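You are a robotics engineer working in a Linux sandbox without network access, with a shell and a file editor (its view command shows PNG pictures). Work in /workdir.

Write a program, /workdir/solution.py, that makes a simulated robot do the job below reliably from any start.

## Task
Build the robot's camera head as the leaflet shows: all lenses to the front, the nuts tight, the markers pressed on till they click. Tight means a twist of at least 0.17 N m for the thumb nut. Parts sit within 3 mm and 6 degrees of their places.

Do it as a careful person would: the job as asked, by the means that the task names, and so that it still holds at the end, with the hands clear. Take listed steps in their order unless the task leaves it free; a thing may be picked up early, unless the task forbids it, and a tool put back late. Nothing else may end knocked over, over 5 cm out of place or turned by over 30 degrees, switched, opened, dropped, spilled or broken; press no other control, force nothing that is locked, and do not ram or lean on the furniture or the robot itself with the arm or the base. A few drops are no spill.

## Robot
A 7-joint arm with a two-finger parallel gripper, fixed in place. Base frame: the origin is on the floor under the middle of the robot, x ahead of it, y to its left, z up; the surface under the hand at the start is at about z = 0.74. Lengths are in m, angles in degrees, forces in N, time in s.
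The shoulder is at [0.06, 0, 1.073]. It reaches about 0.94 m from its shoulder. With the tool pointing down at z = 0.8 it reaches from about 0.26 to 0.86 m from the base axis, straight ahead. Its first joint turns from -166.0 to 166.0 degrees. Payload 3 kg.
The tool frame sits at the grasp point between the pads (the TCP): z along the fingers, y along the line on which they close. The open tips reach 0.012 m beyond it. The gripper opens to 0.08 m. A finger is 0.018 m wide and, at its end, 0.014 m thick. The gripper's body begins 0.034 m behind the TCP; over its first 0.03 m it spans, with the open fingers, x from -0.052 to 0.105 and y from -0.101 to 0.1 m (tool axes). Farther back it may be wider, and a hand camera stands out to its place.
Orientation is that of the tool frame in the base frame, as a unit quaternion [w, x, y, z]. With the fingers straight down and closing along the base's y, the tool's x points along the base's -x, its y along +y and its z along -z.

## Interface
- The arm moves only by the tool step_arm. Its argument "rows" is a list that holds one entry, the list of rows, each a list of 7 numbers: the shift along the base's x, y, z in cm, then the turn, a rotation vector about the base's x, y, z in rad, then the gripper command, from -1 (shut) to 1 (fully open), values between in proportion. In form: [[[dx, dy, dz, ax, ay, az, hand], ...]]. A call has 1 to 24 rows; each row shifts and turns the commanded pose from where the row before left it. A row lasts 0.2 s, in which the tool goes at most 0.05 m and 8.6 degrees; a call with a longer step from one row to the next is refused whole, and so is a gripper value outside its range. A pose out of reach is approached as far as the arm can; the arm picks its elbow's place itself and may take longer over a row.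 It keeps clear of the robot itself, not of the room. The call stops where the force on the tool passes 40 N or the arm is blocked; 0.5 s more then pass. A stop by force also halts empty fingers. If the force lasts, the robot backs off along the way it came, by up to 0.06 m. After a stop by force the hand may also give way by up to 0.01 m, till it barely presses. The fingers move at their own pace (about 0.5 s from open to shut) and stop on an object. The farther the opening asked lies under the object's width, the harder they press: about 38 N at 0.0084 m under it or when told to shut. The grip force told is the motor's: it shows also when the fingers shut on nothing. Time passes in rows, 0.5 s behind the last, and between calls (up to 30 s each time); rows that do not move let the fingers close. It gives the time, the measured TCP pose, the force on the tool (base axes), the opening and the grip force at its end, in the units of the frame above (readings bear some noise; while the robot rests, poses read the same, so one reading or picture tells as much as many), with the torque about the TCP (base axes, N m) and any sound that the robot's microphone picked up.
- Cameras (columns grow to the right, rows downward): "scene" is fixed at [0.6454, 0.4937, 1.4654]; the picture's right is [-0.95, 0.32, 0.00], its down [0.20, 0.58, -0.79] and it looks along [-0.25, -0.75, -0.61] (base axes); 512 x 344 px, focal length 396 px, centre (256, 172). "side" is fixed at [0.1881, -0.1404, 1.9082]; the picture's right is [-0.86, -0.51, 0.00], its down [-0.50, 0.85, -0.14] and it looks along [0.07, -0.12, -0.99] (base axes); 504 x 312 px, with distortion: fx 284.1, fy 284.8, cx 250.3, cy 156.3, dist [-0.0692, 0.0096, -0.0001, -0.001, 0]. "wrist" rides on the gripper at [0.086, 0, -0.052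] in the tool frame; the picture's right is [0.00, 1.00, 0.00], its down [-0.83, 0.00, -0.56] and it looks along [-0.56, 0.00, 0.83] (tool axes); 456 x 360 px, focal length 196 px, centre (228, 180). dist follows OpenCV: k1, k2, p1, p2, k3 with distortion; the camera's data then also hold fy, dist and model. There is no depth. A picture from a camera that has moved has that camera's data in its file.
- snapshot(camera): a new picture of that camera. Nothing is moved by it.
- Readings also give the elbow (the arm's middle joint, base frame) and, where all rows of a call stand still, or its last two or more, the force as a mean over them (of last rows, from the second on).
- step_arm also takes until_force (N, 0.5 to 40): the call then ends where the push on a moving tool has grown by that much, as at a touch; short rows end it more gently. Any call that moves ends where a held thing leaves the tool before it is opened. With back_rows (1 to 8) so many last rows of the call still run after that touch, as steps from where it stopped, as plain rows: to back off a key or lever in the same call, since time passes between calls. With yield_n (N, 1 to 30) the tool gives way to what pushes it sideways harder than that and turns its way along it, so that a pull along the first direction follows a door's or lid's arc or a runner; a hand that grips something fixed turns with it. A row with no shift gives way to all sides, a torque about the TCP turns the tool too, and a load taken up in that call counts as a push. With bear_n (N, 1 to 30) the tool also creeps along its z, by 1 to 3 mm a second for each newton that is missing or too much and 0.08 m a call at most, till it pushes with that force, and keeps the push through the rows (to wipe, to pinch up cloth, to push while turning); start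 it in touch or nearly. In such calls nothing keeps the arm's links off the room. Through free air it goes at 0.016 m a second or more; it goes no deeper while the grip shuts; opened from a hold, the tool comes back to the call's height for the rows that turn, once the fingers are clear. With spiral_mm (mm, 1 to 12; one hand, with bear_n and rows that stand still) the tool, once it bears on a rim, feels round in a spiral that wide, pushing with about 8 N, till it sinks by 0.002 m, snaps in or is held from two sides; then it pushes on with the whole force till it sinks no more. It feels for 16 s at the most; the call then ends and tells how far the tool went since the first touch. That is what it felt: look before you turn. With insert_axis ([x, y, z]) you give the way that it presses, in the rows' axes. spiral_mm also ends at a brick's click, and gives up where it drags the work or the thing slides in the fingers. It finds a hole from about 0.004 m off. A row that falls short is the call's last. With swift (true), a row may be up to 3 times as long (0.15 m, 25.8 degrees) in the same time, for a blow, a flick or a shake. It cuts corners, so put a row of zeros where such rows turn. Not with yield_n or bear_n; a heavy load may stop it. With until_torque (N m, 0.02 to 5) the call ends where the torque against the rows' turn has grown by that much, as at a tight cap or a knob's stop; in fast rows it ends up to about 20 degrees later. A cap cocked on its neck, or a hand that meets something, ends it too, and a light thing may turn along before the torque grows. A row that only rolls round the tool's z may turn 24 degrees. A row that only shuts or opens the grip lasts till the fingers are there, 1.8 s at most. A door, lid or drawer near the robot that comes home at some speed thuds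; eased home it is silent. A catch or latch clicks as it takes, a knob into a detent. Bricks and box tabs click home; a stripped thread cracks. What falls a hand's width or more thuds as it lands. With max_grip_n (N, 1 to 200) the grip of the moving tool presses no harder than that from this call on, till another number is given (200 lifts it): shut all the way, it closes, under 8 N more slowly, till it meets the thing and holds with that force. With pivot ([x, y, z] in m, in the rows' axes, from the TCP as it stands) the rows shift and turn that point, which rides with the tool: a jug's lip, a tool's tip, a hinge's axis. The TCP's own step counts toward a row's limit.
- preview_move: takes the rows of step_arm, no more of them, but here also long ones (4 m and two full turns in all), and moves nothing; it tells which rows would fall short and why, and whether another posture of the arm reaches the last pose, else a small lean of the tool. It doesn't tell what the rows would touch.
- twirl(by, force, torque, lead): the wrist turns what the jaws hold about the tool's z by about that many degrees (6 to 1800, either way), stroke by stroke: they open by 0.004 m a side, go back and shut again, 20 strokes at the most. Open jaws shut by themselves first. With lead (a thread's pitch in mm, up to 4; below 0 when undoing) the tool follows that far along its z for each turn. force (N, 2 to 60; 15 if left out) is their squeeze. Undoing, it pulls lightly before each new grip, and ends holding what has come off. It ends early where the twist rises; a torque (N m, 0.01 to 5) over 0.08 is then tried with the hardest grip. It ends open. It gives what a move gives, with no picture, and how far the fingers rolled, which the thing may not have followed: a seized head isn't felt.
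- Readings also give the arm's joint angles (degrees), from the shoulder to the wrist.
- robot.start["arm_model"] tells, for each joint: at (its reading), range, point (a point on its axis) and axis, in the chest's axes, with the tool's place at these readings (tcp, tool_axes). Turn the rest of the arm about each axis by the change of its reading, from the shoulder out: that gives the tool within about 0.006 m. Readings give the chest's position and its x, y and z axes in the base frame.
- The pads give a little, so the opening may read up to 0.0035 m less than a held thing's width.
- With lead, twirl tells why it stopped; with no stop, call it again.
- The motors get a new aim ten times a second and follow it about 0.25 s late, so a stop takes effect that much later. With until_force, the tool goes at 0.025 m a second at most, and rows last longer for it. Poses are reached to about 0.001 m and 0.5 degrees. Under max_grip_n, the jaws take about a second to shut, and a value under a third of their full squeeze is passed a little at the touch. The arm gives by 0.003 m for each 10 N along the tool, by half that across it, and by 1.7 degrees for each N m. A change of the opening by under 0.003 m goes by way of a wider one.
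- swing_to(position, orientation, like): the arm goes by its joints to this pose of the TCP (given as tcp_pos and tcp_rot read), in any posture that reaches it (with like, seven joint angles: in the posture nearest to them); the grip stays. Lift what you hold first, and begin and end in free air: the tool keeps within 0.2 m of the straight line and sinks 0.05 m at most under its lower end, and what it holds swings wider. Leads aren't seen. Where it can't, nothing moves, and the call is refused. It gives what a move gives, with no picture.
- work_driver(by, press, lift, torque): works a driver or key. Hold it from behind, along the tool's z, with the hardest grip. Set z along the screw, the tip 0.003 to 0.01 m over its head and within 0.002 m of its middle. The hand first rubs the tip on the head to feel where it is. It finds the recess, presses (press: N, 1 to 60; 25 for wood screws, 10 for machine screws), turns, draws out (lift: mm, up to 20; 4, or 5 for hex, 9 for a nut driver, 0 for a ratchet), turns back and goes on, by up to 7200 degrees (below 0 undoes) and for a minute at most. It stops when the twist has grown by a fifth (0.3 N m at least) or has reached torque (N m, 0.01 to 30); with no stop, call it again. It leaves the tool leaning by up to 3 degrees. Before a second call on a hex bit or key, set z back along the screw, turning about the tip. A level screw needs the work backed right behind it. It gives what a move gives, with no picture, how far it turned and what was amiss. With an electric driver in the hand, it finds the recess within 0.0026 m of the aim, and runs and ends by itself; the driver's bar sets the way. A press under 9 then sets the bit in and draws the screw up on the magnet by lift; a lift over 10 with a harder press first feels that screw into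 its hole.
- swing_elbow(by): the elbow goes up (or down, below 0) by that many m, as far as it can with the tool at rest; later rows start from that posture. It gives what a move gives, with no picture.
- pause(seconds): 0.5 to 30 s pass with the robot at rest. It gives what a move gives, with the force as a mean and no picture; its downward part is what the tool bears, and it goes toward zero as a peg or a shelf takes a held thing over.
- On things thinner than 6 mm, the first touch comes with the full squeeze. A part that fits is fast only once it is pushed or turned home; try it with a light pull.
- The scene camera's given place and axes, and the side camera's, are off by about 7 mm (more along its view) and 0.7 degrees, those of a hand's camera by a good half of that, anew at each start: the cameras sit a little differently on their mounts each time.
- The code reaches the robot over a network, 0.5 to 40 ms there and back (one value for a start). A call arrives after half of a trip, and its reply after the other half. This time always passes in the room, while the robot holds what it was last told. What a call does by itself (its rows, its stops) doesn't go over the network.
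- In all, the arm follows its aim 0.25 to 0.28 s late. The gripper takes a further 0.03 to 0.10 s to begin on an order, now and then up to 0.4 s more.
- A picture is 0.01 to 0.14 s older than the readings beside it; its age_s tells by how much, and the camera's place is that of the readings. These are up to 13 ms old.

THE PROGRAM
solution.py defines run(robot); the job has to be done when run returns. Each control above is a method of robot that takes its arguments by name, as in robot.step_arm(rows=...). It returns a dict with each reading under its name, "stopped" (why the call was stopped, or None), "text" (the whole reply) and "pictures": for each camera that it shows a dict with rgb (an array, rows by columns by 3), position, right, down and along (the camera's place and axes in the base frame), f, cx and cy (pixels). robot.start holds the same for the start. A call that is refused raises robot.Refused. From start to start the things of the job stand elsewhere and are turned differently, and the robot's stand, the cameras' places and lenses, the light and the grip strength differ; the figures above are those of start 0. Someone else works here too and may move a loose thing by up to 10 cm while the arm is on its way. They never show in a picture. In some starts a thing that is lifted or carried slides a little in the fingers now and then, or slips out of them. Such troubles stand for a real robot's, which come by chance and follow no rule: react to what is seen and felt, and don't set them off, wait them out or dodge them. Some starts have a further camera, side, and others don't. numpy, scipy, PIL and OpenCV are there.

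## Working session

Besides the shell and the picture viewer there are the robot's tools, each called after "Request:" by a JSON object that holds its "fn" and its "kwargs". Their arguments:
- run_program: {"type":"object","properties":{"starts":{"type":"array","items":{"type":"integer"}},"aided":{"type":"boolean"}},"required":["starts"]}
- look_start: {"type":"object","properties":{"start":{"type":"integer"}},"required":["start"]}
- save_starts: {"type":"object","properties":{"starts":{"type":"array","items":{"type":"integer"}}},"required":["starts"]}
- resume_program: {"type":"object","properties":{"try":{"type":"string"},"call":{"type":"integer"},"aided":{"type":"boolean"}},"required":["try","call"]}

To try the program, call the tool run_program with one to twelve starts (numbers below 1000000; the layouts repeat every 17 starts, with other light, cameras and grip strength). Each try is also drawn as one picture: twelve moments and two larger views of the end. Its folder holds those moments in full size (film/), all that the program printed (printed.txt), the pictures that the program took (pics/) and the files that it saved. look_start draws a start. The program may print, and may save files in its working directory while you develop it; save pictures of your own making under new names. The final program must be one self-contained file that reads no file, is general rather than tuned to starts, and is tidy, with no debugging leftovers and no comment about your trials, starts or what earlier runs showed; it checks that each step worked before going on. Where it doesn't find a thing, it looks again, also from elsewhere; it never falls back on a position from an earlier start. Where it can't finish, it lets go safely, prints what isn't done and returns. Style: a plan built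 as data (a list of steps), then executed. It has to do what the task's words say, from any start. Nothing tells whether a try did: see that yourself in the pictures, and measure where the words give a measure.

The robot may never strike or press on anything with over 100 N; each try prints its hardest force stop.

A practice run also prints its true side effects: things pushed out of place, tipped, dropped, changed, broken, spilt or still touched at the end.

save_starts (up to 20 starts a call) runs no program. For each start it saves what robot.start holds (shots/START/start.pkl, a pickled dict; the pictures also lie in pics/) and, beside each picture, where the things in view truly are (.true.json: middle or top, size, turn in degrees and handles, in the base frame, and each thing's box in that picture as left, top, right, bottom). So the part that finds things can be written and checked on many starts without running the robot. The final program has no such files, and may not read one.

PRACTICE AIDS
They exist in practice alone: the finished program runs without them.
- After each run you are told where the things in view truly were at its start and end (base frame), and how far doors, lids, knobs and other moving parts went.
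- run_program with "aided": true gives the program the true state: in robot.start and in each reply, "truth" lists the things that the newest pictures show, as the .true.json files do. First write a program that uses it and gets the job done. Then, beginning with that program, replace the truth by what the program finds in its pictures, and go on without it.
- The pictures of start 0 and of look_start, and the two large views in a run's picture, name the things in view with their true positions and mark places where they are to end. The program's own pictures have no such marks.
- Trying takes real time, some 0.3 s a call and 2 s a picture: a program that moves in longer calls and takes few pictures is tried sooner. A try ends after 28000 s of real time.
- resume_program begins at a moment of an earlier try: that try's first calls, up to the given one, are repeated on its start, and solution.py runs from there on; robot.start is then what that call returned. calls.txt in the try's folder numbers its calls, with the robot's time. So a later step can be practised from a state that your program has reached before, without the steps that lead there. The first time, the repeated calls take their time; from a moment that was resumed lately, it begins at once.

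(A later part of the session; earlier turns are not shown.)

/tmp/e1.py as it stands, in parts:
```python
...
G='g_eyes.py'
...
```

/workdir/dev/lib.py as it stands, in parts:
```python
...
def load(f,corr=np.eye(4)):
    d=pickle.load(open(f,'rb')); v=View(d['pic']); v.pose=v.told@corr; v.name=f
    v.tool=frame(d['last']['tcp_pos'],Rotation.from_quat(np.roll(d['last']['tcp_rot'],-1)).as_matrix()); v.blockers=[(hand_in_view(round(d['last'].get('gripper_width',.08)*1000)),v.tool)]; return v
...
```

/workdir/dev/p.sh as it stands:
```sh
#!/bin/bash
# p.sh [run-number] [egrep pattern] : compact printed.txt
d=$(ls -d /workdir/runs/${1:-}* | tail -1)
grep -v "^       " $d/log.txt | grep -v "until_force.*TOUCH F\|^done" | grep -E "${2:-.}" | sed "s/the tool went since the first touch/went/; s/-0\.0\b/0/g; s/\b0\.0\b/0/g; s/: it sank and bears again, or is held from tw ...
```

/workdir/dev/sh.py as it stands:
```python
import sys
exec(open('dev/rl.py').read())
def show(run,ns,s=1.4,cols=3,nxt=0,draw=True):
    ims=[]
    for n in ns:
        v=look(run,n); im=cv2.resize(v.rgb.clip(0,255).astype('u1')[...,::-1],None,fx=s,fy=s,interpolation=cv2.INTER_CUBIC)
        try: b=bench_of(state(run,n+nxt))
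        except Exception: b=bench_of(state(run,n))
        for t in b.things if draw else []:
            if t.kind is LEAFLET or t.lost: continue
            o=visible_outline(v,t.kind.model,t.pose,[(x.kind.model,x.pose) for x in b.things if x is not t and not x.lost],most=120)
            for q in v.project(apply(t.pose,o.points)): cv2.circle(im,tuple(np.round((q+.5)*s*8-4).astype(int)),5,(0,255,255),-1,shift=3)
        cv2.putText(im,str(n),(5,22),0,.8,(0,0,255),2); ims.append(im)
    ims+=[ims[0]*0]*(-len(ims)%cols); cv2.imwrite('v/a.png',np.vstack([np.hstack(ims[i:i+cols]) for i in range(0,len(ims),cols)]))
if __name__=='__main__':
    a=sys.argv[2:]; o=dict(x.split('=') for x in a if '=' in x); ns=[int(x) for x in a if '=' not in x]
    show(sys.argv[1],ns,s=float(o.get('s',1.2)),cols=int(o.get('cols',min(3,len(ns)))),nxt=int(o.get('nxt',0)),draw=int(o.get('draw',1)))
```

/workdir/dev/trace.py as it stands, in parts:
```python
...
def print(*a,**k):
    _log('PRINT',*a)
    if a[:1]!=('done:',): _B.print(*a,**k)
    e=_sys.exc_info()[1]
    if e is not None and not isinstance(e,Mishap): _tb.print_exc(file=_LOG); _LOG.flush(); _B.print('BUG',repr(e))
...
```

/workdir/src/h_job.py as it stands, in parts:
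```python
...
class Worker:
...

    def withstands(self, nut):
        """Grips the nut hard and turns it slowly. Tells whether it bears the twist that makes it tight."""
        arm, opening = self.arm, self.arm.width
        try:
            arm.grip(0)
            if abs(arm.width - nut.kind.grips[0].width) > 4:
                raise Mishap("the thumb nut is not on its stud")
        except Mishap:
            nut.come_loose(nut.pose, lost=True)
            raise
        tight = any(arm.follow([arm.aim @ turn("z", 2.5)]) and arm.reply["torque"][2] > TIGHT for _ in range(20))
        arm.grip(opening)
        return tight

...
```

Request:
{"fn": "run_program", "kwargs": {"starts": [4,6,9,12,13,14,15,16,19,20,24,25], "aided": true}}

```text
start 4: the program ran to its end; ended at 1844 s after 712 calls; force stops 0; side effects: none; picture: runs/026_start4/film.png
truly, at the start (base frame, m): head base middle [0.487, 0.016, 0.793], turned 177.0 degrees; blue camera middle [0.604, 0.165, 0.756], turned -66.0 degrees; blue camera middle [0.621, 0.334, 0.756], turned 117.0 degrees; orange camera middle [0.564, 0.44, 0.757], turned -78.0 degrees; circuit board middle [0.516, 0.315, 0.751], turned -86.0 degrees; spacer middle [0.334, 0.17, 0.761], turned 148.0 degrees; spacer middle [0.72, 0.363, 0.761], turned -147.0 degrees; spacer middle [0.451, 0.125, 0.761], turned -158.0 degrees; spacer middle [0.4, 0.535, 0.761], turned 53.0 degrees; top plate middle [0.584, -0.246, 0.768], turned -84.0 degrees; depth sensor middle [0.312, 0.005, 0.753], turned 78.0 degrees; yellow lamp middle [0.342, -0.126, 0.755], turned 114.0 degrees; yellow lamp middle [0.422, -0.294, 0.755], turned 168.0 degrees; thumb nut middle [0.407, -0.095, 0.747], turned -92.0 degrees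; thumb nut middle [0.468, -0.152, 0.747], turned -58.0 degrees; thumb nut middle [0.339, -0.173, 0.747], turned -74.0 degrees
truly, at the end (base frame, m): head base middle [0.486, 0.016, 0.793], turned 176.0 degrees; blue camera middle [0.426, 0.047, 0.802], turned 176.0 degrees; blue camera middle [0.549, 0.039, 0.802], turned 176.0 degrees; orange camera middle [0.488, 0.036, 0.803], turned 175.0 degrees; circuit board middle [0.484, -0.011, 0.797], turned -4.0 degrees; spacer middle [0.592, -0.024, 0.807], turned 107.0 degrees; spacer middle [0.596, 0.04, 0.807], turned -165.0 degrees; spacer middle [0.376, -0.008, 0.807], turned -28.0 degrees; spacer middle [0.381, 0.057, 0.807], turned -13.0 degrees; top plate middle [0.486, 0.016, 0.836], turned 176.0 degrees; depth sensor middle [0.486, 0.027, 0.847], turned 176.0 degrees; yellow lamp middle [0.402, 0.023, 0.849], turned 176.0 degrees; yellow lamp middle [0.569, 0.011, 0.849], turned 177.0 degrees; thumb nut middle [0.381, 0.056, 0.841], turned -95.0 degrees; thumb nut middle [0.592, -0.023, 0.841], turned -5.0 degrees; thumb nut middle [0.376, -0.008, 0.841], turned -98.0 degrees
setback at depth sensor: the fingers have shut on nothing
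setback at right lamp: the fingers have shut on nothing
END at 1844 s

start 6: the program ran to its end; ended at 1586 s after 625 calls; force stops 0; side effects: none; picture: runs/026_start6/film.png
truly, at the start (base frame, m): head base middle [0.601, 0.408, 0.793], turned -128.0 degrees; blue camera middle [0.546, 0.595, 0.756], turned 120.0 degrees; blue camera middle [0.519, 0.494, 0.756], turned -43.0 degrees; orange camera middle [0.478, 0.731, 0.757], turned -69.0 degrees; circuit board middle [0.214, 0.57, 0.751], turned -124.0 degrees; spacer middle [0.287, 0.531, 0.761], turned -89.0 degrees; spacer middle [0.367, 0.711, 0.761], turned -32.0 degrees; spacer middle [0.4, 0.663, 0.761], turned 100.0 degrees; spacer middle [0.373, 0.515, 0.761], turned -130.0 degrees; top plate middle [0.861, 0.205, 0.768], turned -49.0 degrees; depth sensor middle [0.459, 0.244, 0.753], turned -44.0 degrees; yellow lamp middle [0.72, -0.047, 0.755], turned -165.0 degrees; yellow lamp middle [0.761, 0.372, 0.755], turned 163.0 degrees; thumb nut middle [0.645, 0.22, 0.747], turned 61.0 degrees; thumb nut middle [0.563, 0.153, 0.747], turned 66.0 degrees; thumb nut middle [0.727, 0.104, 0.747], turned -32.0 degrees
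truly, at the end (base frame, m): head base middle [0.601, 0.407, 0.793], turned -129.0 degrees; blue camera middle [0.541, 0.376, 0.802], turned -129.0 degrees; blue camera middle [0.619, 0.472, 0.802], turned -129.0 degrees; orange camera middle [0.586, 0.42, 0.803], turned -129.0 degrees; circuit board middle [0.622, 0.389, 0.797], turned -129.0 degrees; spacer middle [0.557, 0.303, 0.807], turned -133.0 degrees; spacer middle [0.507, 0.344, 0.807], turned -57.0 degrees; spacer middle [0.694, 0.471, 0.807], turned 76.0 degrees; top plate middle [0.601, 0.407, 0.836], turned -129.0 degrees; depth sensor middle [0.593, 0.413, 0.847], turned -129.0 degrees; yellow lamp middle [0.653, 0.473, 0.849], turned -129.0 degrees; yellow lamp middle [0.546, 0.342, 0.849], turned -130.0 degrees; thumb nut middle [0.557, 0.303, 0.841], turned 30.0 degrees; thumb nut middle [0.644, 0.511, 0.841], turned 78.0 degrees; thumb nut middle [0.508, 0.344, 0.841], turned -83.0 degrees; thumb nut middle [0.694, 0.471, 0.841], turned -59.0 degrees
setback at find the parts: not found: top plate
setback at front right thumb nut: the fingers have shut on nothing
END at 1586 s

start 9: the program ran to its end; ended at 1598 s after 581 calls; force stops 0; side effects: none; picture: runs/026_start9/film.png
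truly, at the start (base frame, m): head base middle [0.091, 0.548, 0.793], turned -179.0 degrees; blue camera middle [-0.064, 0.531, 0.756], turned 179.0 degrees; blue camera middle [-0.083, 0.643, 0.756], turned -4.0 degrees; orange camera middle [-0.209, 0.53, 0.757], turned -16.0 degrees; circuit board middle [0.184, 0.36, 0.751], turned -75.0 degrees; spacer middle [-0.339, 0.582, 0.761], turned -143.0 degrees; spacer middle [-0.264, 0.427, 0.761], turned 23.0 degrees; spacer middle [-0.293, 0.292, 0.761], turned -167.0 degrees; spacer middle [0.078, 0.313, 0.761], turned 160.0 degrees; top plate middle [0.457, 0.539, 0.768], turned -6.0 degrees; depth sensor middle [0.32, 0.303, 0.753], turned 164.0 degrees; yellow lamp middle [0.325, 0.751, 0.755], turned 150.0 degrees; yellow lamp middle [0.452, 0.293, 0.755], turned 168.0 degrees; thumb nut middle [0.255, 0.445, 0.747], turned 71.0 degrees; thumb nut middle [0.374, 0.441, 0.747], turned -31.0 degrees; thumb nut middle [0.447, 0.447, 0.747], turned -145.0 degrees
truly, at the end (base frame, m): head base middle [0.092, 0.548, 0.793], turned -180.0 degrees; blue camera middle [0.03, 0.574, 0.802], turned -180.0 degrees; blue camera middle [0.154, 0.575, 0.802], turned -180.0 degrees; orange camera middle [0.091, 0.567, 0.803], turned -180.0 degrees; circuit board middle [0.092, 0.52, 0.797], turned -180.0 degrees; spacer middle [0.2, 0.516, 0.807], turned 173.0 degrees; spacer middle [-0.016, 0.579, 0.807], turned -7.0 degrees; spacer middle [-0.015, 0.515, 0.807], turned 134.0 degrees; spacer middle [0.2, 0.58, 0.807], turned 160.0 degrees; top plate middle [0.092, 0.548, 0.836], turned -180.0 degrees; depth sensor middle [0.092, 0.559, 0.847], turned -180.0 degrees; yellow lamp middle [0.009, 0.549, 0.849],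 turned -180.0 degrees; yellow lamp middle [0.177, 0.551, 0.849], turned -179.0 degrees; thumb nut middle [-0.016, 0.515, 0.841], turned 33.0 degrees; thumb nut middle [-0.016, 0.579, 0.841], turned -25.0 degrees; thumb nut middle [0.2, 0.516, 0.841], turned -140.0 degrees
END at 1598 s

start 12: the program ran to its end; ended at 1653 s after 676 calls; force stops 0; side effects: none; picture: runs/026_start12/film.png
truly, at the start (base frame, m): head base middle [0.403, 0.445, 0.793], turned -45.0 degrees; blue camera middle [0.24, 0.57, 0.756], turned -72.0 degrees; blue camera middle [0.291, 0.716, 0.756], turned -77.0 degrees; orange camera middle [0.107, 0.661, 0.757], turned -12.0 degrees; circuit board middle [0.29, 0.291, 0.751], turned 163.0 degrees; spacer middle [0.332, 0.354, 0.761], turned -98.0 degrees; spacer middle [0.092, 0.725, 0.761], turned -162.0 degrees; spacer middle [0.242, 0.684, 0.761], turned -16.0 degrees; spacer middle [0.139, 0.569, 0.761], turned 66.0 degrees; top plate middle [0.648, 0.262, 0.768], turned -44.0 degrees; depth sensor middle [0.376, 0.198, 0.753], turned -40.0 degrees; yellow lamp middle [0.525, 0.528, 0.755], turned -56.0 degrees; yellow lamp middle [0.691, 0.371, 0.755], turned -55.0 degrees; thumb nut middle [0.501, 0.227, 0.747], turned -134.0 degrees; thumb nut middle [0.451, 0.145, 0.747], turned -59.0 degrees; thumb nut middle [0.502, 0.294, 0.747], turned -45.0 degrees
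truly, at the end (base frame, m): head base middle [0.402, 0.445, 0.793], turned -45.0 degrees; blue camera middle [0.339, 0.469, 0.802], turned -44.0 degrees; blue camera middle [0.426, 0.382, 0.802], turned -45.0 degrees; orange camera middle [0.387, 0.43, 0.803], turned -45.0 degrees; circuit board middle [0.421, 0.465, 0.797], turned 135.0 degrees; spacer middle [0.5, 0.39, 0.807], turned -67.0 degrees; spacer middle [0.348, 0.543, 0.807], turned 171.0 degrees; spacer middle [0.303, 0.498, 0.807], turned -31.0 degrees; spacer middle [0.456, 0.345, 0.807], turned 33.0 degrees; top plate middle [0.401, 0.445, 0.836], turned -45.0 degrees; depth sensor middle [0.394, 0.437, 0.847], turned -45.0 degrees; yellow lamp middle [0.46, 0.384, 0.849], turned -45.0 degrees; yellow lamp middle [0.341, 0.503, 0.849], turned -44.0 degrees; thumb nut middle [0.303, 0.498, 0.841], turned -76.0 degrees; thumb nut middle [0.456, 0.346, 0.841], turned -3.0 degrees; thumb nut middle [0.501, 0.391, 0.841], turned -163.0 degrees
setback at orange camera: the fingers have shut on nothing
setback at front right thumb nut: the fingers have shut on nothing
END at 1653 s

start 13: the program ran to its end; ended at 1467 s after 574 calls; force stops 0; side effects: none; picture: runs/026_start13/film.png
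truly, at the start (base frame, m): head base middle [0.372, 0.429, 0.793], turned -147.0 degrees; blue camera middle [0.347, 0.673, 0.756], turned 120.0 degrees; blue camera middle [0.307, 0.569, 0.756], turned -60.0 degrees; orange camera middle [0.199, 0.754, 0.757], turned -64.0 degrees; circuit board middle [0.391, 0.787, 0.751], turned -169.0 degrees; spacer middle [0.207, 0.628, 0.761], turned -168.0 degrees; spacer middle [0.056, 0.488, 0.761], turned 33.0 degrees; spacer middle [0.156, 0.348, 0.761], turned -131.0 degrees; spacer middle [0.164, 0.389, 0.761], turned 45.0 degrees; top plate middle [0.669, 0.299, 0.768], turned -49.0 degrees; depth sensor middle [0.599, 0.201, 0.753], turned -23.0 degrees; yellow lamp middle [0.594, 0.083, 0.755], turned -179.0 degrees; yellow lamp middle [0.742, 0.095, 0.755], turned -18.0 degrees; thumb nut middle [0.497, 0.328, 0.747], turned -125.0 degrees; thumb nut middle [0.38, 0.222, 0.747], turned -51.0 degrees; thumb nut middle [0.504, 0.184, 0.747], turned -46.0 degrees
truly, at the end (base frame, m): head base middle [0.371, 0.428, 0.793], turned -147.0 degrees; blue camera middle [0.305, 0.417, 0.802], turned -147.0 degrees; blue camera middle [0.408, 0.484, 0.802], turned -148.0 degrees; orange camera middle [0.36, 0.444, 0.803], turned -147.0 degrees; circuit board middle [0.387, 0.405, 0.797], turned -147.0 degrees; spacer middle [0.48, 0.459, 0.807], turned 163.0 degrees; spacer middle [0.298, 0.342, 0.807], turned 69.0 degrees; spacer middle [0.445, 0.513, 0.807], turned -156.0 degrees; spacer middle [0.263, 0.396, 0.807], turned 9.0 degrees; top plate middle [0.371, 0.427, 0.836], turned -147.0 degrees; depth sensor middle [0.365, 0.436, 0.847], turned -147.0 degrees; yellow lamp middle [0.441, 0.474, 0.849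], turned -147.0 degrees; yellow lamp middle [0.3, 0.383, 0.849], turned -148.0 degrees; thumb nut middle [0.479, 0.46, 0.841], turned -101.0 degrees; thumb nut middle [0.444, 0.513, 0.841], turned -56.0 degrees; thumb nut middle [0.298, 0.342, 0.841], turned -54.0 degrees
END at 1467 s

start 14: the program ran to its end; ended at 1605 s after 620 calls; force stops 0; side effects: none; picture: runs/026_start14/film.png
truly, at the start (base frame, m): head base middle [0.523, 0.446, 0.793], turned -36.0 degrees; blue camera middle [0.446, 0.613, 0.756], turned -42.0 degrees; blue camera middle [0.352, 0.601, 0.756], turned -122.0 degrees; orange camera middle [0.286, 0.689, 0.757], turned -117.0 degrees; circuit board middle [0.125, 0.618, 0.751], turned 20.0 degrees; spacer middle [0.203, 0.42, 0.761], turned 150.0 degrees; spacer middle [0.342, 0.788, 0.761], turned -98.0 degrees; spacer middle [0.366, 0.702, 0.761], turned 167.0 degrees; spacer middle [0.172, 0.714, 0.761], turned -166.0 degrees; top plate middle [0.708, 0.231, 0.768], turned -58.0 degrees; depth sensor middle [0.411, 0.341, 0.753], turned -17.0 degrees; yellow lamp middle [0.728, 0.023, 0.755], turned -5.0 degrees; yellow lamp middle [0.488, 0.241, 0.755], turned -101.0 degrees; thumb nut middle [0.426, 0.23, 0.747], turned -22.0 degrees; thumb nut middle [0.548, 0.184, 0.747], turned 118.0 degrees; thumb nut middle [0.643, 0.12, 0.747], turned -6.0 degrees
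truly, at the end (base frame, m): head base middle [0.522, 0.444, 0.793], turned -36.0 degrees; blue camera middle [0.557, 0.387, 0.802], turned -36.0 degrees; blue camera middle [0.456, 0.459, 0.802], turned -36.0 degrees; orange camera middle [0.511, 0.428, 0.803], turned -35.0 degrees; circuit board middle [0.539, 0.467, 0.797], turned -36.0 degrees; spacer middle [0.416, 0.482, 0.807], turned 123.0 degrees; spacer middle [0.629, 0.407, 0.807], turned -88.0 degrees; spacer middle [0.592, 0.356, 0.807], turned 150.0 degrees; spacer middle [0.454, 0.533, 0.807], turned 167.0 degrees; top plate middle [0.522, 0.445, 0.836], turned -35.0 degrees; depth sensor middle [0.517, 0.436, 0.847], turned -35.0 degrees; yellow lamp middle [0.59, 0.395, 0.849], turned -36.0 degrees; yellow lamp middle [0.454, 0.492, 0.849], turned -35.0 degrees; thumb nut middle [0.416, 0.482, 0.841], turned -63.0 degrees; thumb nut middle [0.591, 0.355, 0.841], turned 127.0 degrees; thumb nut middle [0.453, 0.533, 0.841], turned -37.0 degrees
setback at depth sensor: the depth sensor has slid too far in the fingers
END at 1605 s

start 15: the program ran to its end; ended at 758 s after 409 calls; force stops 0; side effects: none; picture: runs/026_start15/film.png
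truly, at the start (base frame, m): head base middle [0.519, -0.082, 0.793], turned -104.0 degrees; blue camera middle [0.482, 0.142, 0.756], turned -85.0 degrees; blue camera middle [0.571, 0.12, 0.756], turned -81.0 degrees; orange camera middle [0.555, 0.219, 0.757], turned -61.0 degrees; circuit board middle [0.474, 0.29, 0.751], turned 103.0 degrees; spacer middle [0.355, 0.317, 0.761], turned -23.0 degrees; spacer middle [0.284, 0.185, 0.761], turned 72.0 degrees; spacer middle [0.374, -0.031, 0.761], turned -7.0 degrees; spacer middle [0.282, -0.144, 0.761], turned 102.0 degrees; top plate middle [0.508, -0.377, 0.768], turned -108.0 degrees; depth sensor middle [0.304, -0.477, 0.753], turned -114.0 degrees; yellow lamp middle [0.666, -0.378, 0.755], turned 69.0 degrees; yellow lamp middle [0.401, -0.245, 0.755], turned 176.0 degrees; thumb nut middle [0.301, -0.078, 0.747], turned 64.0 degrees; thumb nut middle [0.349, -0.234, 0.747], turned -105.0 degrees; thumb nut middle [0.334, -0.368, 0.747], turned -77.0 degrees
truly, at the end (base frame, m): head base middle [0.519, -0.082, 0.793], turned -104.0 degrees; blue camera middle [0.508, -0.015, 0.802], turned -104.0 degrees; blue camera middle [0.478, -0.136, 0.802], turned -104.0 degrees; orange camera middle [0.499, -0.077, 0.803], turned -104.0 degrees; circuit board middle [0.555, 0.068, 0.778], turned 96.0 degrees; spacer middle [0.355, 0.317, 0.761], turned -23.0 degrees; spacer middle [0.284, 0.185, 0.761], turned 72.0 degrees; spacer middle [0.374, -0.031, 0.761], turned -7.0 degrees; spacer middle [0.282, -0.144, 0.761], turned 102.0 degrees; top plate middle [0.508, -0.377, 0.768], turned -108.0 degrees; depth sensor middle [0.304, -0.477, 0.753], turned -114.0 degrees; yellow lamp middle [0.666,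 -0.378, 0.755], turned 69.0 degrees; yellow lamp middle [0.401, -0.245, 0.755], turned 176.0 degrees; thumb nut middle [0.301, -0.078, 0.747], turned 64.0 degrees; thumb nut middle [0.349, -0.234, 0.747], turned -105.0 degrees; thumb nut middle [0.334, -0.368, 0.747], turned -77.0 degrees
setback at orange camera: the orange camera is not where it was
setback at circuit board: the fingers have shut on nothing
setback at circuit board: the circuit board is nowhere to be seen
setback at circuit board: the circuit board is nowhere to be seen
setback at circuit board: the circuit board is nowhere to be seen
setback at circuit board: there is no way to grip the circuit board
setback at circuit board: there is no way to grip the circuit board
setback at circuit board: there is no way to grip the circuit board
setback at circuit board: there is no way to grip the circuit board
setback at circuit board: there is no way to grip the circuit board
NOT DONE: circuit board, front left spacer, back left spacer, front right spacer, back right spacer, check the lower deck, top plate, front left thumb nut, tighten the front left thumb nut, back left thumb nut, tighten the back left thumb nut, front right thumb nut, tighten the front right thumb nut, back right thumb nut, tighten the back right thumb nut, left short marker, right short marker, left long marker, right long marker, depth sensor, left lamp, right lamp, check the upper deck, take the hand away
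END at 758 s

start 16: the program ran to its end; ended at 1919 s after 727 calls; force stops 0; side effects: none; picture: runs/026_start16/film.png
truly, at the start (base frame, m): head base middle [0.583, 0.032, 0.793], turned -92.0 degrees; blue camera middle [0.504, 0.255, 0.756], turned -109.0 degrees; blue camera middle [0.671, 0.31, 0.756], turned -99.0 degrees; orange camera middle [0.636, 0.384, 0.757], turned -73.0 degrees; circuit board middle [0.531, 0.458, 0.751], turned 62.0 degrees; spacer middle [0.448, 0.352, 0.761], turned 157.0 degrees; spacer middle [0.356, 0.391, 0.761], turned 167.0 degrees; spacer middle [0.612, 0.266, 0.761], turned 80.0 degrees; spacer middle [0.448, 0.121, 0.761], turned 54.0 degrees; top plate middle [0.564, -0.3, 0.768], turned -113.0 degrees; depth sensor middle [0.389, -0.021, 0.753], turned 164.0 degrees; yellow lamp middle [0.335, -0.36, 0.755], turned -170.0 degrees; yellow lamp middle [0.676, -0.132, 0.755], turned -27.0 degrees; thumb nut middle [0.453, -0.123, 0.747], turned -76.0 degrees; thumb nut middle [0.347, -0.086, 0.747], turned -126.0 degrees; thumb nut middle [0.379, -0.256, 0.747], turned -83.0 degrees
truly, at the end (base frame, m): head base middle [0.581, 0.032, 0.793], turned -91.0 degrees; blue camera middle [0.556, 0.094, 0.802], turned -91.0 degrees; blue camera middle [0.553, -0.03, 0.802], turned -91.0 degrees; orange camera middle [0.562, 0.032, 0.803], turned -91.0 degrees; circuit board middle [0.609, 0.031, 0.797], turned -91.0 degrees; spacer middle [0.552, 0.141, 0.807], turned 126.0 degrees; spacer middle [0.546, -0.076, 0.807], turned 111.0 degrees; spacer middle [0.616, 0.139, 0.807], turned 64.0 degrees; spacer middle [0.611, -0.077, 0.807], turned 53.0 degrees; top plate middle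 [0.581, 0.031, 0.836], turned -91.0 degrees; depth sensor middle [0.57, 0.03, 0.847], turned -91.0 degrees; yellow lamp middle [0.581, 0.115, 0.849], turned -91.0 degrees; yellow lamp middle [0.577, -0.053, 0.849], turned -93.0 degrees; thumb nut middle [0.547, -0.076, 0.841], turned -111.0 degrees; thumb nut middle [0.616, 0.139, 0.841], turned -126.0 degrees; thumb nut middle [0.611, -0.077, 0.841], turned -108.0 degrees
END at 1919 s

start 19: the program ran to its end; ended at 1539 s after 598 calls; force stops 0; side effects: none; picture: runs/026_start19/film.png
truly, at the start (base frame, m): head base middle [0.442, 0.537, 0.793], turned -32.0 degrees; blue camera middle [0.328, 0.69, 0.756], turned -50.0 degrees; blue camera middle [0.269, 0.754, 0.756], turned -79.0 degrees; orange camera middle [0.212, 0.84, 0.757], turned -20.0 degrees; circuit board middle [0.031, 0.765, 0.751], turned 87.0 degrees; spacer middle [0.129, 0.455, 0.761], turned 87.0 degrees; spacer middle [0.285, 0.505, 0.761], turned -62.0 degrees; spacer middle [0.179, 0.428, 0.761], turned 51.0 degrees; spacer middle [0.063, 0.585, 0.761], turned -20.0 degrees; top plate middle [0.644, 0.332, 0.768], turned -56.0 degrees; depth sensor middle [0.328, 0.391, 0.753], turned -173.0 degrees; yellow lamp middle [0.578, 0.058, 0.755], turned -28.0 degrees; yellow lamp middle [0.423, 0.313, 0.755], turned -66.0 degrees; thumb nut middle [0.353, 0.306, 0.747], turned -100.0 degrees; thumb nut middle [0.507, 0.304, 0.747], turned 31.0 degrees; thumb nut middle [0.536, 0.255, 0.747], turned -62.0 degrees
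truly, at the end (base frame, m): head base middle [0.441, 0.536, 0.793], turned -33.0 degrees; blue camera middle [0.478, 0.48, 0.802], turned -33.0 degrees; blue camera middle [0.375, 0.547, 0.802], turned -33.0 degrees; orange camera middle [0.431, 0.519, 0.803], turned -34.0 degrees; circuit board middle [0.456, 0.559, 0.797], turned -33.0 degrees; spacer middle [0.369, 0.622, 0.807], turned 70.0 degrees; spacer middle [0.515, 0.45, 0.807], turned -50.0 degrees; spacer middle [0.333, 0.569, 0.807], turned 33.0 degrees; top plate middle [0.441, 0.537, 0.836], turned -33.0 degrees; depth sensor middle [0.436, 0.528, 0.847], turned -33.0 degrees; yellow lamp middle [0.511, 0.49, 0.849], turned -34.0 degrees; yellow lamp middle [0.37, 0.581, 0.849], turned -33.0 degrees; thumb nut middle [0.369, 0.622, 0.841], turned -114.0 degrees; thumb nut middle [0.549, 0.503, 0.841], turned -11.0 degrees; thumb nut middle [0.514, 0.45, 0.841], turned -74.0 degrees; thumb nut middle [0.334, 0.568, 0.841], turned -3.0 degrees
setback at orange camera: the orange camera is not where it was
END at 1539 s

start 20: the program ran to its end; ended at 1666 s after 635 calls; force stops 0; side effects: none; picture: runs/026_start20/film.png
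truly, at the start (base frame, m): head base middle [0.481, 0.376, 0.793], turned 37.0 degrees; blue camera middle [0.413, 0.508, 0.756], turned 19.0 degrees; blue camera middle [0.284, 0.615, 0.756], turned -106.0 degrees; orange camera middle [0.42, 0.656, 0.757], turned -71.0 degrees; circuit board middle [0.183, 0.649, 0.751], turned 3.0 degrees; spacer middle [0.293, 0.303, 0.761], turned -148.0 degrees; spacer middle [0.477, 0.579, 0.761], turned -161.0 degrees; spacer middle [0.15, 0.49, 0.761], turned -125.0 degrees; spacer middle [0.477, 0.706, 0.761], turned 79.0 degrees; top plate middle [0.779, 0.227, 0.768], turned -54.0 degrees; depth sensor middle [0.595, 0.261, 0.753], turned -34.0 degrees; yellow lamp middle [0.563, 0.059, 0.755], turned 50.0 degrees; yellow lamp middle [0.763, 0.106, 0.755], turned -23.0 degrees; thumb nut middle [0.459, 0.159, 0.747], turned -25.0 degrees; thumb nut middle [0.523, 0.13, 0.747], turned -13.0 degrees; thumb nut middle [0.534, 0.21, 0.747], turned -80.0 degrees
truly, at the end (base frame, m): head base middle [0.48, 0.374, 0.793], turned 37.0 degrees; blue camera middle [0.447, 0.316, 0.802], turned 37.0 degrees; blue camera middle [0.546, 0.39, 0.802], turned 37.0 degrees; orange camera middle [0.492, 0.359, 0.803], turned 36.0 degrees; circuit board middle [0.463, 0.397, 0.797], turned 37.0 degrees; spacer middle [0.413, 0.284, 0.807], turned -140.0 degrees; spacer middle [0.374, 0.336, 0.807], turned -179.0 degrees; spacer middle [0.547, 0.465, 0.807], turned 148.0 degrees; top plate middle [0.481, 0.374, 0.836], turned 37.0 degrees; depth sensor middle [0.488, 0.365, 0.847], turned 37.0 degrees; yellow lamp middle [0.414, 0.322, 0.849], turned 37.0 degrees; yellow lamp middle [0.549, 0.423, 0.849], turned 36.0 degrees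; thumb nut middle [0.547, 0.465, 0.841], turned -29.0 degrees; thumb nut middle [0.413, 0.284, 0.841], turned -9.0 degrees; thumb nut middle [0.586, 0.414, 0.841], turned -49.0 degrees; thumb nut middle [0.374, 0.335, 0.841], turned -13.0 degrees
setback at depth sensor: the depth sensor is not where it was
END at 1666 s

start 24: the program ran to its end; ended at 1466 s after 534 calls; force stops 0; side effects: none; picture: runs/026_start24/film.png
truly, at the start (base frame, m): head base middle [0.501, 0.398, 0.793], turned 149.0 degrees; blue camera middle [0.413, 0.588, 0.756], turned -43.0 degrees; blue camera middle [0.372, 0.621, 0.756], turned -37.0 degrees; orange camera middle [0.324, 0.682, 0.757], turned 68.0 degrees; circuit board middle [0.261, 0.769, 0.751], turned -5.0 degrees; spacer middle [0.422, 0.687, 0.761], turned -48.0 degrees; spacer middle [0.303, 0.485, 0.769], turned 172.0 degrees; spacer middle [0.22, 0.388, 0.761], turned -67.0 degrees; spacer middle [0.213, 0.664, 0.761], turned 43.0 degrees; top plate middle [0.742, 0.198, 0.768], turned -58.0 degrees; depth sensor middle [0.34, 0.248, 0.753], turned 125.0 degrees; yellow lamp middle [0.487, 0.209, 0.755], turned -18.0 degrees; yellow lamp middle [0.571, 0.149, 0.755], turned -97.0 degrees; thumb nut middle [0.535, 0.192, 0.747], turned -60.0 degrees; thumb nut middle [0.474, 0.151, 0.747], turned -21.0 degrees; thumb nut middle [0.555, 0.022, 0.747], turned -63.0 degrees
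truly, at the end (base frame, m): head base middle [0.499, 0.395, 0.793], turned 152.0 degrees; blue camera middle [0.458, 0.448, 0.802], turned 152.0 degrees; blue camera middle [0.567, 0.39, 0.802], turned 152.0 degrees; orange camera middle [0.509, 0.412, 0.803], turned 152.0 degrees; circuit board middle [0.486, 0.371, 0.797], turned -28.0 degrees; spacer middle [0.579, 0.315, 0.807], turned -79.0 degrees; spacer middle [0.389, 0.417, 0.807], turned 174.0 degrees; spacer middle [0.419, 0.474, 0.807], turned -81.0 degrees; spacer middle [0.61, 0.373, 0.807], turned 41.0 degrees; top plate middle [0.499, 0.395, 0.836], turned 152.0 degrees; depth sensor middle [0.503, 0.404, 0.847], turned 152.0 degrees; yellow lamp middle [0.574, 0.356, 0.849], turned 152.0 degrees; yellow lamp middle [0.425, 0.436, 0.849], turned 153.0 degrees; thumb nut middle [0.389, 0.417, 0.841], turned -144.0 degrees; thumb nut middle [0.58, 0.316, 0.841], turned -26.0 degrees; thumb nut middle [0.61, 0.372, 0.841], turned -76.0 degrees
END at 1466 s

start 25: the program ran to its end; ended at 1657 s after 610 calls; force stops 0; side effects: none; picture: runs/026_start25/film.png
truly, at the start (base frame, m): head base middle [0.435, 0.415, 0.793], turned -42.0 degrees; blue camera middle [0.342, 0.604, 0.756], turned -47.0 degrees; blue camera middle [0.393, 0.722, 0.756], turned -34.0 degrees; orange camera middle [0.246, 0.748, 0.757], turned 152.0 degrees; circuit board middle [0.271, 0.566, 0.751], turned -69.0 degrees; spacer middle [0.427, 0.604, 0.761], turned 115.0 degrees; spacer middle [0.235, 0.36, 0.761], turned 103.0 degrees; spacer middle [0.244, 0.309, 0.761], turned 39.0 degrees; spacer middle [0.103, 0.6, 0.761], turned -177.0 degrees; top plate middle [0.665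, 0.258, 0.768], turned -45.0 degrees; depth sensor middle [0.568, 0.243, 0.753], turned -47.0 degrees; yellow lamp middle [0.322, 0.325, 0.755], turned 154.0 degrees; yellow lamp middle [0.637, 0.175, 0.755], turned -50.0 degrees; thumb nut middle [0.368, 0.219, 0.747], turned 137.0 degrees; thumb nut middle [0.492, 0.149, 0.747], turned 74.0 degrees; thumb nut middle [0.512, 0.236, 0.747], turned -63.0 degrees
truly, at the end (base frame, m): head base middle [0.434, 0.411, 0.793], turned -43.0 degrees; blue camera middle [0.371, 0.433, 0.802], turned -43.0 degrees; blue camera middle [0.462, 0.35, 0.802], turned -43.0 degrees; orange camera middle [0.421, 0.397, 0.803], turned -43.0 degrees; circuit board middle [0.453, 0.432, 0.797], turned 138.0 degrees; spacer middle [0.376, 0.508, 0.807], turned 119.0 degrees; spacer middle [0.492, 0.314, 0.807], turned 74.0 degrees; spacer middle [0.333, 0.461, 0.807], turned 41.0 degrees; spacer middle [0.536, 0.361, 0.807], turned 126.0 degrees; top plate middle [0.434, 0.411, 0.836], turned -43.0 degrees; depth sensor middle [0.427, 0.403, 0.847], turned -43.0 degrees; yellow lamp middle [0.495, 0.352, 0.849], turned -42.0 degrees; yellow lamp middle [0.371, 0.467, 0.849], turned -43.0 degrees; thumb nut middle [0.492, 0.314, 0.841], turned 117.0 degrees; thumb nut middle [0.376, 0.508, 0.841], turned 104.0 degrees; thumb nut middle [0.535, 0.362, 0.841], turned -101.0 degrees
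END at 1658 s
```

```bash
cd /workdir && rm -rf src_v3 && cp -r src src_v3; dev/p.sh 026_start15 . 230 | sed -n '/STEP 5 /,$p' | grep -v "match" | head -50
```

```text
 118 209.6 STEP 5 circuit board
 118 209.6 route circuit board cost 8 0.5s lean 0/0 w 32 to r0
 127 223.7 picked circuit board w 31.0 local [0.5 -0.1 22.1|179.9 0.1 89.8]
 129 225.5 CALL swing_to {} | stopped: the held thing left the tool F [0.6, -0.4, 0.2] T [0.02, -0.01, 0.02] z 884.0 w 0.2
 129 227.9 MISHAP the fingers have shut on nothing
 129 227.9 PRINT setback at circuit board: the fingers have shut on nothing
 131 232.1 TRUTH circuit board [0.555, 0.068, 0.778] yaw 96.0 tilt 31 off 160
 136 238.7 FIND circuit board [39, 40, 41] 0.16 1.4s ['q 0.20 e -9 r2 [568.3 54.3 762.5|180.0 0 117.1]', 'q 0.13 e -17 r2 [560.6 44.7 762.5|-180.0 0 103.2]', 'q 0.11 e -24 r1 [569.4 54.5 753.4|95.0 0 -36.1]']
 138 244.5 ways circuit board [42] 0.4s q 0.40 e 42 r2 [566.2 52.0 761.5|-176.5 19.5 102.9] d [-1.1 -2.9 1.0|3.5 -19.5 14.2] | next [(36, 1), (-42, 1)]
 141 251.1 ways circuit board [42, 43] 1.2s q 0.36 e 51 r2 [564.6 57.0 760.6|-179.3 28.7 96.7] d [5.3 -0.6 -0.9|-0.7 -8.9 6.1] | next [(1, 2), (-50, 1)]
 145 257.9 ways circuit board [42, 43, 44] 1.0s q 0.27 e 9 r2 [564.8 57.4 759.7|-178.6 27.5 97.4] d [0.7 0.3 0.6|0.3 1.1 -0.6] | next [(-192, 1), (-237, 1)]
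 145 257.9 MISHAP the circuit board can't be made out
 152 273.6 FIND circuit board [45, 46, 47] 0.3 1.2s ['q 0.22 e -3 r2 [554.9 46.7 762.5|180.0 0 93.8]', 'q 0.21 e -3 r2 [554.4 45.9 762.5|180.0 0 92.9]', 'q 0.19 e -16 r2 [552.2 99.9 762.5|180.0 0 91.1]']
 156 282.7 ways circuit board [48] 0.2s q 0.10 e -116 r2 [550.0 99.7 761.5|178.4 1.6 -82.7] d [-0.2 -2.2 1.0|-1.6 -1.6 173.8] | next [(-126, 1), (-131, 2)]
 160 289.8 ways circuit board [48, 49] 0.6s q 0.21 e -89 r2 [549.4 100.1 755.9|170.6 -6.8 -77.8] d [-0.4 0.3 5.6|-7.9 8.5 -4.7] | next [(-211, 1), (-308, 1)]
 164 297.0 ways circuit board [48, 49, 50] 0.7s q 0.17 e -175 r2 [550.6 99.1 752.5|170.0 -13.9 -79.6] d [0.9 -1.5 3.3|-0.8 6.7 3.0] | next [(-380, 1), (-504, 2)]
 164 297.0 MISHAP the circuit board can't be made out
 168 306.5 ways circuit board [51] 0.3s q 0.19 e -58 r2 [557.4 70.0 757.9|166.4 7.7 -72.5] d [0.9 -4.5 17.4|166.4 7.7 -165.1] | next [(-116, 1), (-127, 2)]
 173 316.0 ways circuit board [51, 52] 0.9s q 0.30 e -4 r2 [558.8 70.6 755.0|-171.3 8.1 104.4] d [0.2 -2.1 2.6|-5.8 -14.6 -173.1] | next [(-38, 1), (-223, 1)]
 177 323.6 ways circuit board [51, 52, 53] 1.4s q 0.21 e -108 r2 [558.6 71.5 754.2|-169.1 10.5 103.5] d [1.0 0.1 0.6|2.4 -2.3 1.3] | next [(-240, 1), (-334, 1)]
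 177 323.6 MISHAP the circuit board can't be made out
 183 334.3 ODD SWING [32.0, 1.0, -5.0, 114.0, 0, 80.0, 0] [6.0, 0, 0, 114.0, 0, 80.0, 0] [20.0, 1.0, -15.0, 114.0, 0, 81.0, 0]
 185 335.6 ODD SWING [20.0, 1.0, -15.0, 114.0, 0, 81.0, 0] [-16.0, 0, 0, 114.0, 0, 80.0, 0] [9.0, 1.0, -25.0, 114.0, 0, 80.0, -1.0]
 187 337.4 ODD SWING [9.0, 1.0, -25.0, 114.0, 0, 80.0, -1.0] [-37.0, 0, 0, 114.0, 0, 80.0, 0] [-2.0, 1.0, -34.0, 114.0, 0, 80.0, 0]
 189 339.5 ODD SWING [-2.0, 1.0, -34.0, 114.0, 0, 80.0, 0] [-58.0, 0, 0, 114.0, 0, 80.0, 0] [-14.0, 1.0, -44.0, 114.0, 0, 80.0, 0]
 203 350.6 FIND circuit board [54, 55, 56, 57, 58, 59, 60, 61, 62, 63, 64, 65] 0.9 3.8s ['q 0.39 e 8 r1 [548.6 56.6 753.4|95.0 0 100.6]', 'q 0.32 e 7 r2 [557.3 58.9 762.5|180.0 0 102.7]', 'q 0.28 e 2 r2 [565.6 21.7 762.5|180.0 0 1
 206 358.8 ways circuit board [66] 0.7s q 0.34 e 17 r2 [575.3 24.3 760.1|-162.3 7.3 108.3] d [0.4 10.0 2.4|17.7 -7.3 -5.6] | next [(-71, 2), (-82, 0)]
 210 366.3 ways circuit board [66, 67] 1.2s q 0.25 e -7 r2 [574.6 24.9 761.5|-164.5 7.7 107.8] d [0.6 -0.9 -1.2|-2.1 -0.3 0.6] | next [(-44, 1), (-57, 1)]
 213 372.1 ways circuit board [66, 67, 68] 2.0s q 0.15 e -73 r2 [573.4 25.5 763.3|-164.9 10.7 106.2] d [0.7 -1.5 -1.6|-0.1 -2.4 2.3] | next [(-140, 1), (-142, 2)]
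 213 372.1 MISHAP the circuit board can't be made out
 213 372.1 MISHAP the circuit board is nowhere to be seen
 213 372.1 PRINT setback at circuit board: the circuit board is nowhere to be seen
 219 387.7 FIND circuit board [69, 70, 71] 0.16 1.7s ['q 0.21 e -8 r2 [568.4 53.6 762.5|180.0 0 116.8]', 'q 0.13 e -20 r2 [562.3 44.5 762.5|-180.0 0 105.1]', 'q 0.08 e -36 r1 [540.1 70.0 753.4|95.0 0 -16.2]']
 221 393.8 ways circuit board [72] 0.6s q 0.42 e 46 r1 [565.9 54.1 755.6|112.5 24.2 100.0] d [1.6 -2.0 6.9|-67.5 -24.2 16.9] | next [(43, 2), (-39, 1)]
 224 400.4 ways circuit board [72, 73] 1.2s q 0.30 e 36 r1 [561.1 57.9 760.2|108.0 28.7 96.5] d [2.3 4.1 -6.1|-2.8 -4.5 -3.0] | next [(-41, 1), (-96, 2)]
 228 406.9 ways circuit board [72, 73, 74] 1.7s q 0.22 e -12 r1 [561.3 57.7 759.9|108.3 27.3 97.5] d [0 -0.3 0.3|-0.1 1.3 1.0] | next [(-138, 2), (-216, 1)]
 228 406.9 MISHAP the circuit board can't be made out
 235 423.5 FIND circuit board [75, 76, 77] 0.3 1.2s ['q 0.21 e -4 r2 [554.8 47.3 762.5|180.0 0 93.4]', 'q 0.19 e -17 r2 [552.3 100.0 762.5|180.0 0 91.1]', 'q 0.18 e -25 r0 [552.8 68.5 740.5|0 0 92.9]']
 238 431.9 ways circuit board [78] 0.3s q 0.08 e -123 r2 [549.9 98.5 762.1|178.6 -3.6 96.5] d [-1.4 -2.4 0.4|-1.4 3.6 -5.3] | next [(-128, 1), (-137, 2)]
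 242 438.6 ways circuit board [78, 79] 0.6s q 0.13 e -188 r2 [549.6 96.3 759.6|-176.6 -6.3 106.3] d [-2.3 -0.7 2.4|5.4 3.0 -9.7] | next [(-244, 1), (-299, 2)]
 246 446.5 ways circuit board [78, 79, 80] 1.1s q 0.11 e -327 r2 [550.3 95.9 756.6|-171.5 -2.4 105.4] d [-1.0 0.8 2.9|5.0 -3.8 1.1] | next [(-412, 1), (-450, 2)]
 246 446.5 MISHAP the circuit board can't be made out
 272 475.2 FIND circuit board [81, 82, 83, 84, 85, 86, 87, 88, 89, 90, 91, 92] 0.9 4.5s ['q 0.24 e -11 r1 [553.1 59.0 753.4|95.0 0 105.1]', 'q 0.19 e -19 r2 [559.0 61.0 762.5|-180.0 0 107.2]', 'q 0.15 e -37 r1 [544.8 91.1 753.4|95
 272 475.2 MISHAP the circuit board is nowhere to be seen
 272 475.2 PRINT setback at circuit board: the circuit board is nowhere to be seen
 278 490.3 FIND circuit board [93, 94, 95] 0.16 1.2s ['q 0.21 e -7 r2 [558.6 25.7 762.5|180.0 0 102.7]', 'q 0.20 e -9 r2 [568.1 53.6 762.5|180.0 0 116.9]', 'q 0.09 e -26 r1 [559.2 60.5 753.4|95.0 0 -35.4]']
 281 497.7 ways circuit board [96] 0.7s q 0.11 e -42 r2 [558.1 25.8 763.0|178.0 -1.3 103.4] d [0.2 -0.4 -0.5|-2.0 1.3 -0.6] | next [(-56, 1), (-64, 1)]
 284 503.6 ways circuit board [96, 97] 1.8s q 0.17 e -38 r2 [560.5 27.0 761.3|-171.6 6.5 95.3] d [0.5 2.5 1.8|10.2 -8.0 7.8] | next [(-133, 2), (-155, 1)]
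 286 508.3 ways circuit board [96, 97, 98] 2.2s q 0.15 e -66 r2 [560.9 27.0 764.2|-161.3 7.9 95.9] d [-0.4 -0.1 -2.9|10.2 -1.5 -0.4] | next [(-240, 2), (-247, 1)]
 286 508.3 MISHAP the circuit board can't be made out
```

```bash
cd /workdir && grep -h "withstands" runs/026_*/log.txt | awk '{$1="";$2="";print}' | sed 's/withstands //' | cut -c1-150 | head -30; grep -c "withstands False" runs/026_*/log.txt; grep -h "heard" runs/026_*/log.txt | grep -o "heard: [a-z, ]*" | sort | uniq -c
```

```text
  False [0.02, 0.02, 0.01, -0.01, 0.02, -0.03, 0.03, 0.01, 0.01, 0.07, 0.07, 0.06, 0.01, 0.07, 0.05, 0.08, 0.12, 0.16, 0.19, 0.08, 0.21, 0.0]
  True [-0.07, 0.14, 0.18, 0.28, -0.01]
  True [-0.03, 0.01, 0.06, 0.03, 0.01, -0.02, -0.05, -0.06, -0.07, 0.03, 0.09, 0.08, 0.09, 0.07, 0.13, 0.17, 0.13, 0.2, 0.22, 0.2, 0.28, 0.01]
  True [-0.05, -0.02, 0.03, 0.03, 0.02, 0.0, 0.02, 0.04, 0.02, 0.05, 0.1, 0.13, 0.04, 0.06, 0.17, 0.2, 0.19, 0.22, 0.21, 0.29, 0.01]
  False [-0.05, 0.03, 0.03, 0.07, 0.09, 0.09, 0.1, 0.14, 0.2, 0.23, 0.21, 0.24, 0.21, 0.21, 0.24, 0.2, 0.13, 0.13, 0.15, 0.12, 0.07, 0.03]
  True [-0.03, 0.03, 0.05, -0.03, 0.02, -0.01, -0.1, -0.11, 0.12, 0.28, -0.07]
  True [0.01, 0.05, 0.09, 0.1, 0.08, 0.06, 0.12, 0.11, 0.11, 0.07, 0.0, 0.01, -0.1, -0.07, 0.08, 0.13, 0.11, 0.21, 0.23, 0.3, 0.01]
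  True [-0.02, 0.09, 0.05, 0.18, 0.21, 0.2, 0.21, 0.28, 0.01]
  True [0.02, 0.07, -0.01, 0.01, 0.07, 0.07, 0.05, 0.1, 0.11, 0.1, 0.16, 0.17, 0.23, 0.22, 0.22, 0.34, 0.01]
  True [0.0, 0.02, -0.04, 0.0, 0.04, 0.06, 0.06, 0.13, 0.12, 0.12, 0.17, 0.22, 0.23, 0.27, 0.03]
  True [0.04, 0.04, 0.03, 0.03, 0.0, 0.05, 0.04, 0.03, 0.05, 0.05, 0.09, 0.1, 0.11, 0.16, 0.18, 0.18, 0.27, -0.01]
  False [-0.02, 0.02, 0.03, -0.02, -0.01, 0.03, 0.06, 0.04, 0.06, 0.01, -0.03, -0.03, -0.03, -0.02, 0.03, -0.01, -0.04, 0.01, 0.0, 0.04, 0.02, -0.04]
  True [0.0, 0.2, 0.31, 0.0]
  True [-0.01, 0.06, 0.02, 0.03, 0.06, 0.07, 0.05, 0.08, 0.09, 0.05, 0.06, 0.1, 0.14, 0.14, 0.15, 0.11, 0.21, 0.22, 0.25, 0.23, 0.32, 0.0]
  False [-0.01, 0.01, -0.02, 0.03, -0.01, 0.03, -0.03, 0.01, 0.02, -0.02, -0.02, 0.01, 0.03, 0.0, -0.08, -0.01, 0.0, 0.02, 0.04, 0.04, 0.05, 0.0]
  True [-0.08, 0.07, 0.08, 0.03, -0.01, -0.06, -0.09, 0.12, 0.26, 0.33, 0.03]
  False [0.0, 0.03, 0.05, 0.03, 0.06, 0.04, 0.04, 0.03, 0.08, 0.08, 0.09, 0.08, 0.08, 0.09, 0.14, 0.15, 0.23, 0.24, 0.25, 0.2, 0.2, 0.0]
  False [0.07, 0.19, 0.24, 0.2, 0.21, 0.16, 0.11, 0.13, 0.05, 0.06, 0.11, 0.05, 0.02, 0.03, -0.05, -0.04, -0.12, 0.03, 0.18, 0.2, 0.22, -0.01]
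  True [-0.06, 0.11, 0.22, 0.27, 0.02]
  False [-0.04, -0.02, 0.03, -0.03, 0.01, 0.03, 0.05, 0.04, 0.02, 0.05, 0.07, 0.05, 0.11, 0.16, 0.14, 0.17, 0.18, 0.22, 0.24, 0.24, 0.18, 0.0]
  False [0.12, 0.18, 0.23, 0.16, 0.18, 0.16, 0.13, 0.09, 0.05, 0.01, 0.04, 0.0, -0.01, 0.0, -0.04, -0.04, -0.09, 0.13, 0.24, 0.25, 0.11, -0.02]
  False [0.12, 0.2, 0.19, 0.23, 0.17, 0.14, 0.17, 0.12, 0.13, 0.04, 0.05, 0.06, -0.06, -0.01, -0.05, -0.05, 0.0, 0.17, 0.26, 0.24, 0.22, 0.01]
  True [0.03, 0.14, 0.25, 0.3, 0.02]
  False [-0.05, 0.09, 0.2, 0.17, 0.21, 0.22, 0.2, 0.15, 0.17, 0.15, 0.11, 0.09, 0.12, 0.05, 0.0, 0.05, 0.01, -0.03, -0.01, -0.08, 0.01, 0.04]
  False [-0.1, -0.15, 0.07, 0.16, 0.22, 0.22, 0.19, 0.16, 0.18, 0.16, 0.15, 0.15, 0.04, 0.1, 0.01, 0.02, -0.01, -0.01, -0.01, -0.09, 0.0, -0.01]
  True [-0.06, -0.1, 0.1, 0.26, 0.27, -0.01]
  True [-0.03, 0.17, 0.16, 0.18, 0.25, 0.28, 0.0]
  True [-0.02, 0.06, 0.05, 0.12, 0.12, 0.09, 0.14, 0.12, 0.1, 0.2, 0.21, 0.26, 0.33, 0.02]
  True [-0.01, 0.14, 0.16, 0.12, 0.16, 0.24, 0.31, 0.01]
  True [-0.04, 0.07, 0.05, 0.03, 0.05, 0.03, 0.05, 0.06, 0.06, 0.11, 0.15, 0.18, 0.09, 0.14, 0.27, -0.01]
runs/026_start12/log.txt:2
runs/026_start13/log.txt:0
runs/026_start14/log.txt:2
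runs/026_start15/log.txt:0
runs/026_start16/log.txt:7
runs/026_start19/log.txt:0
runs/026_start20/log.txt:2
runs/026_start24/log.txt:0
runs/026_start25/log.txt:1
runs/026_start4/log.txt:1
runs/026_start6/log.txt:1
runs/026_start9/log.txt:0
      1 heard: pop 
      2 heard: snap 
     42 heard: snap stopped in row 
      1 heard: thud stopped
```

```bash
cd /workdir && cat > /tmp/t.py <<'E'
import pickle,glob,numpy as np,re
for d in sorted(glob.glob('runs/026_*')):
    f=open(d+'/calls.pkl','rb'); G=[]
    while True:
        try: n,c,k,r=pickle.load(f)
        except EOFError: break
        if r['gripper_force']>15: G.append(r['gripper_force'])
    L=open(d+'/log.txt').read()
    W=[eval(m) for m in re.findall(r'withstands \w+ (\[.*\])',L)]
    print(d[9:],'grip %.1f'%np.median(G),'max mean2',[round(max(np.convolve(w,[.5,.5],'valid')),2).item() for w in W],'twirls',re.findall(r'fingers rolled: (\d+)',L).count('720'),[x for x in re.findall(r'fingers rolled: (\d+)',L) if x!='720'])
E
python /tmp/t.py; python dev/sh.py 026_start15 42 43 44
```

```text
start12 grip 23.0 max mean2 [0.18, 0.23, 0.24, 0.25, 0.22, 0.2] twirls 13 ['89']
start13 grip 29.0 max mean2 [0.26, 0.24, 0.28, 0.25] twirls 12 []
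start14 grip 25.0 max mean2 [0.22, 0.05, 0.26, 0.28, 0.04, 0.3] twirls 12 ['265', '328']
start15 grip 22.1 max mean2 [] twirls 0 []
start16 grip 21.0 max mean2 [0.24, 0.22, 0.24, 0.24, 0.24, 0.25, 0.28, 0.22, 0.22, 0.26, 0.26] twirls 15 ['158', '180', '533', '308']
start19 grip 38.0 max mean2 [0.3, 0.28, 0.2, 0.27] twirls 12 []
start20 grip 24.0 max mean2 [0.2, 0.18, 0.26, 0.24, 0.22, 0.16] twirls 14 []
start24 grip 44.0 max mean2 [0.22, 0.24, 0.26, 0.26] twirls 12 []
start25 grip 42.0 max mean2 [0.26, 0.24, 0.24, 0.16, 0.27] twirls 12 ['374']
start4 grip 34.0 max mean2 [0.08, 0.27, 0.26, 0.26, 0.29] twirls 12 ['481']
start6 grip 31.0 max mean2 [0.29, 0.16, 0.26, 0.27, 0.26] twirls 12 ['404']
start9 grip 45.0 max mean2 [0.2, 0.24, 0.25, 0.28] twirls 12 []
```

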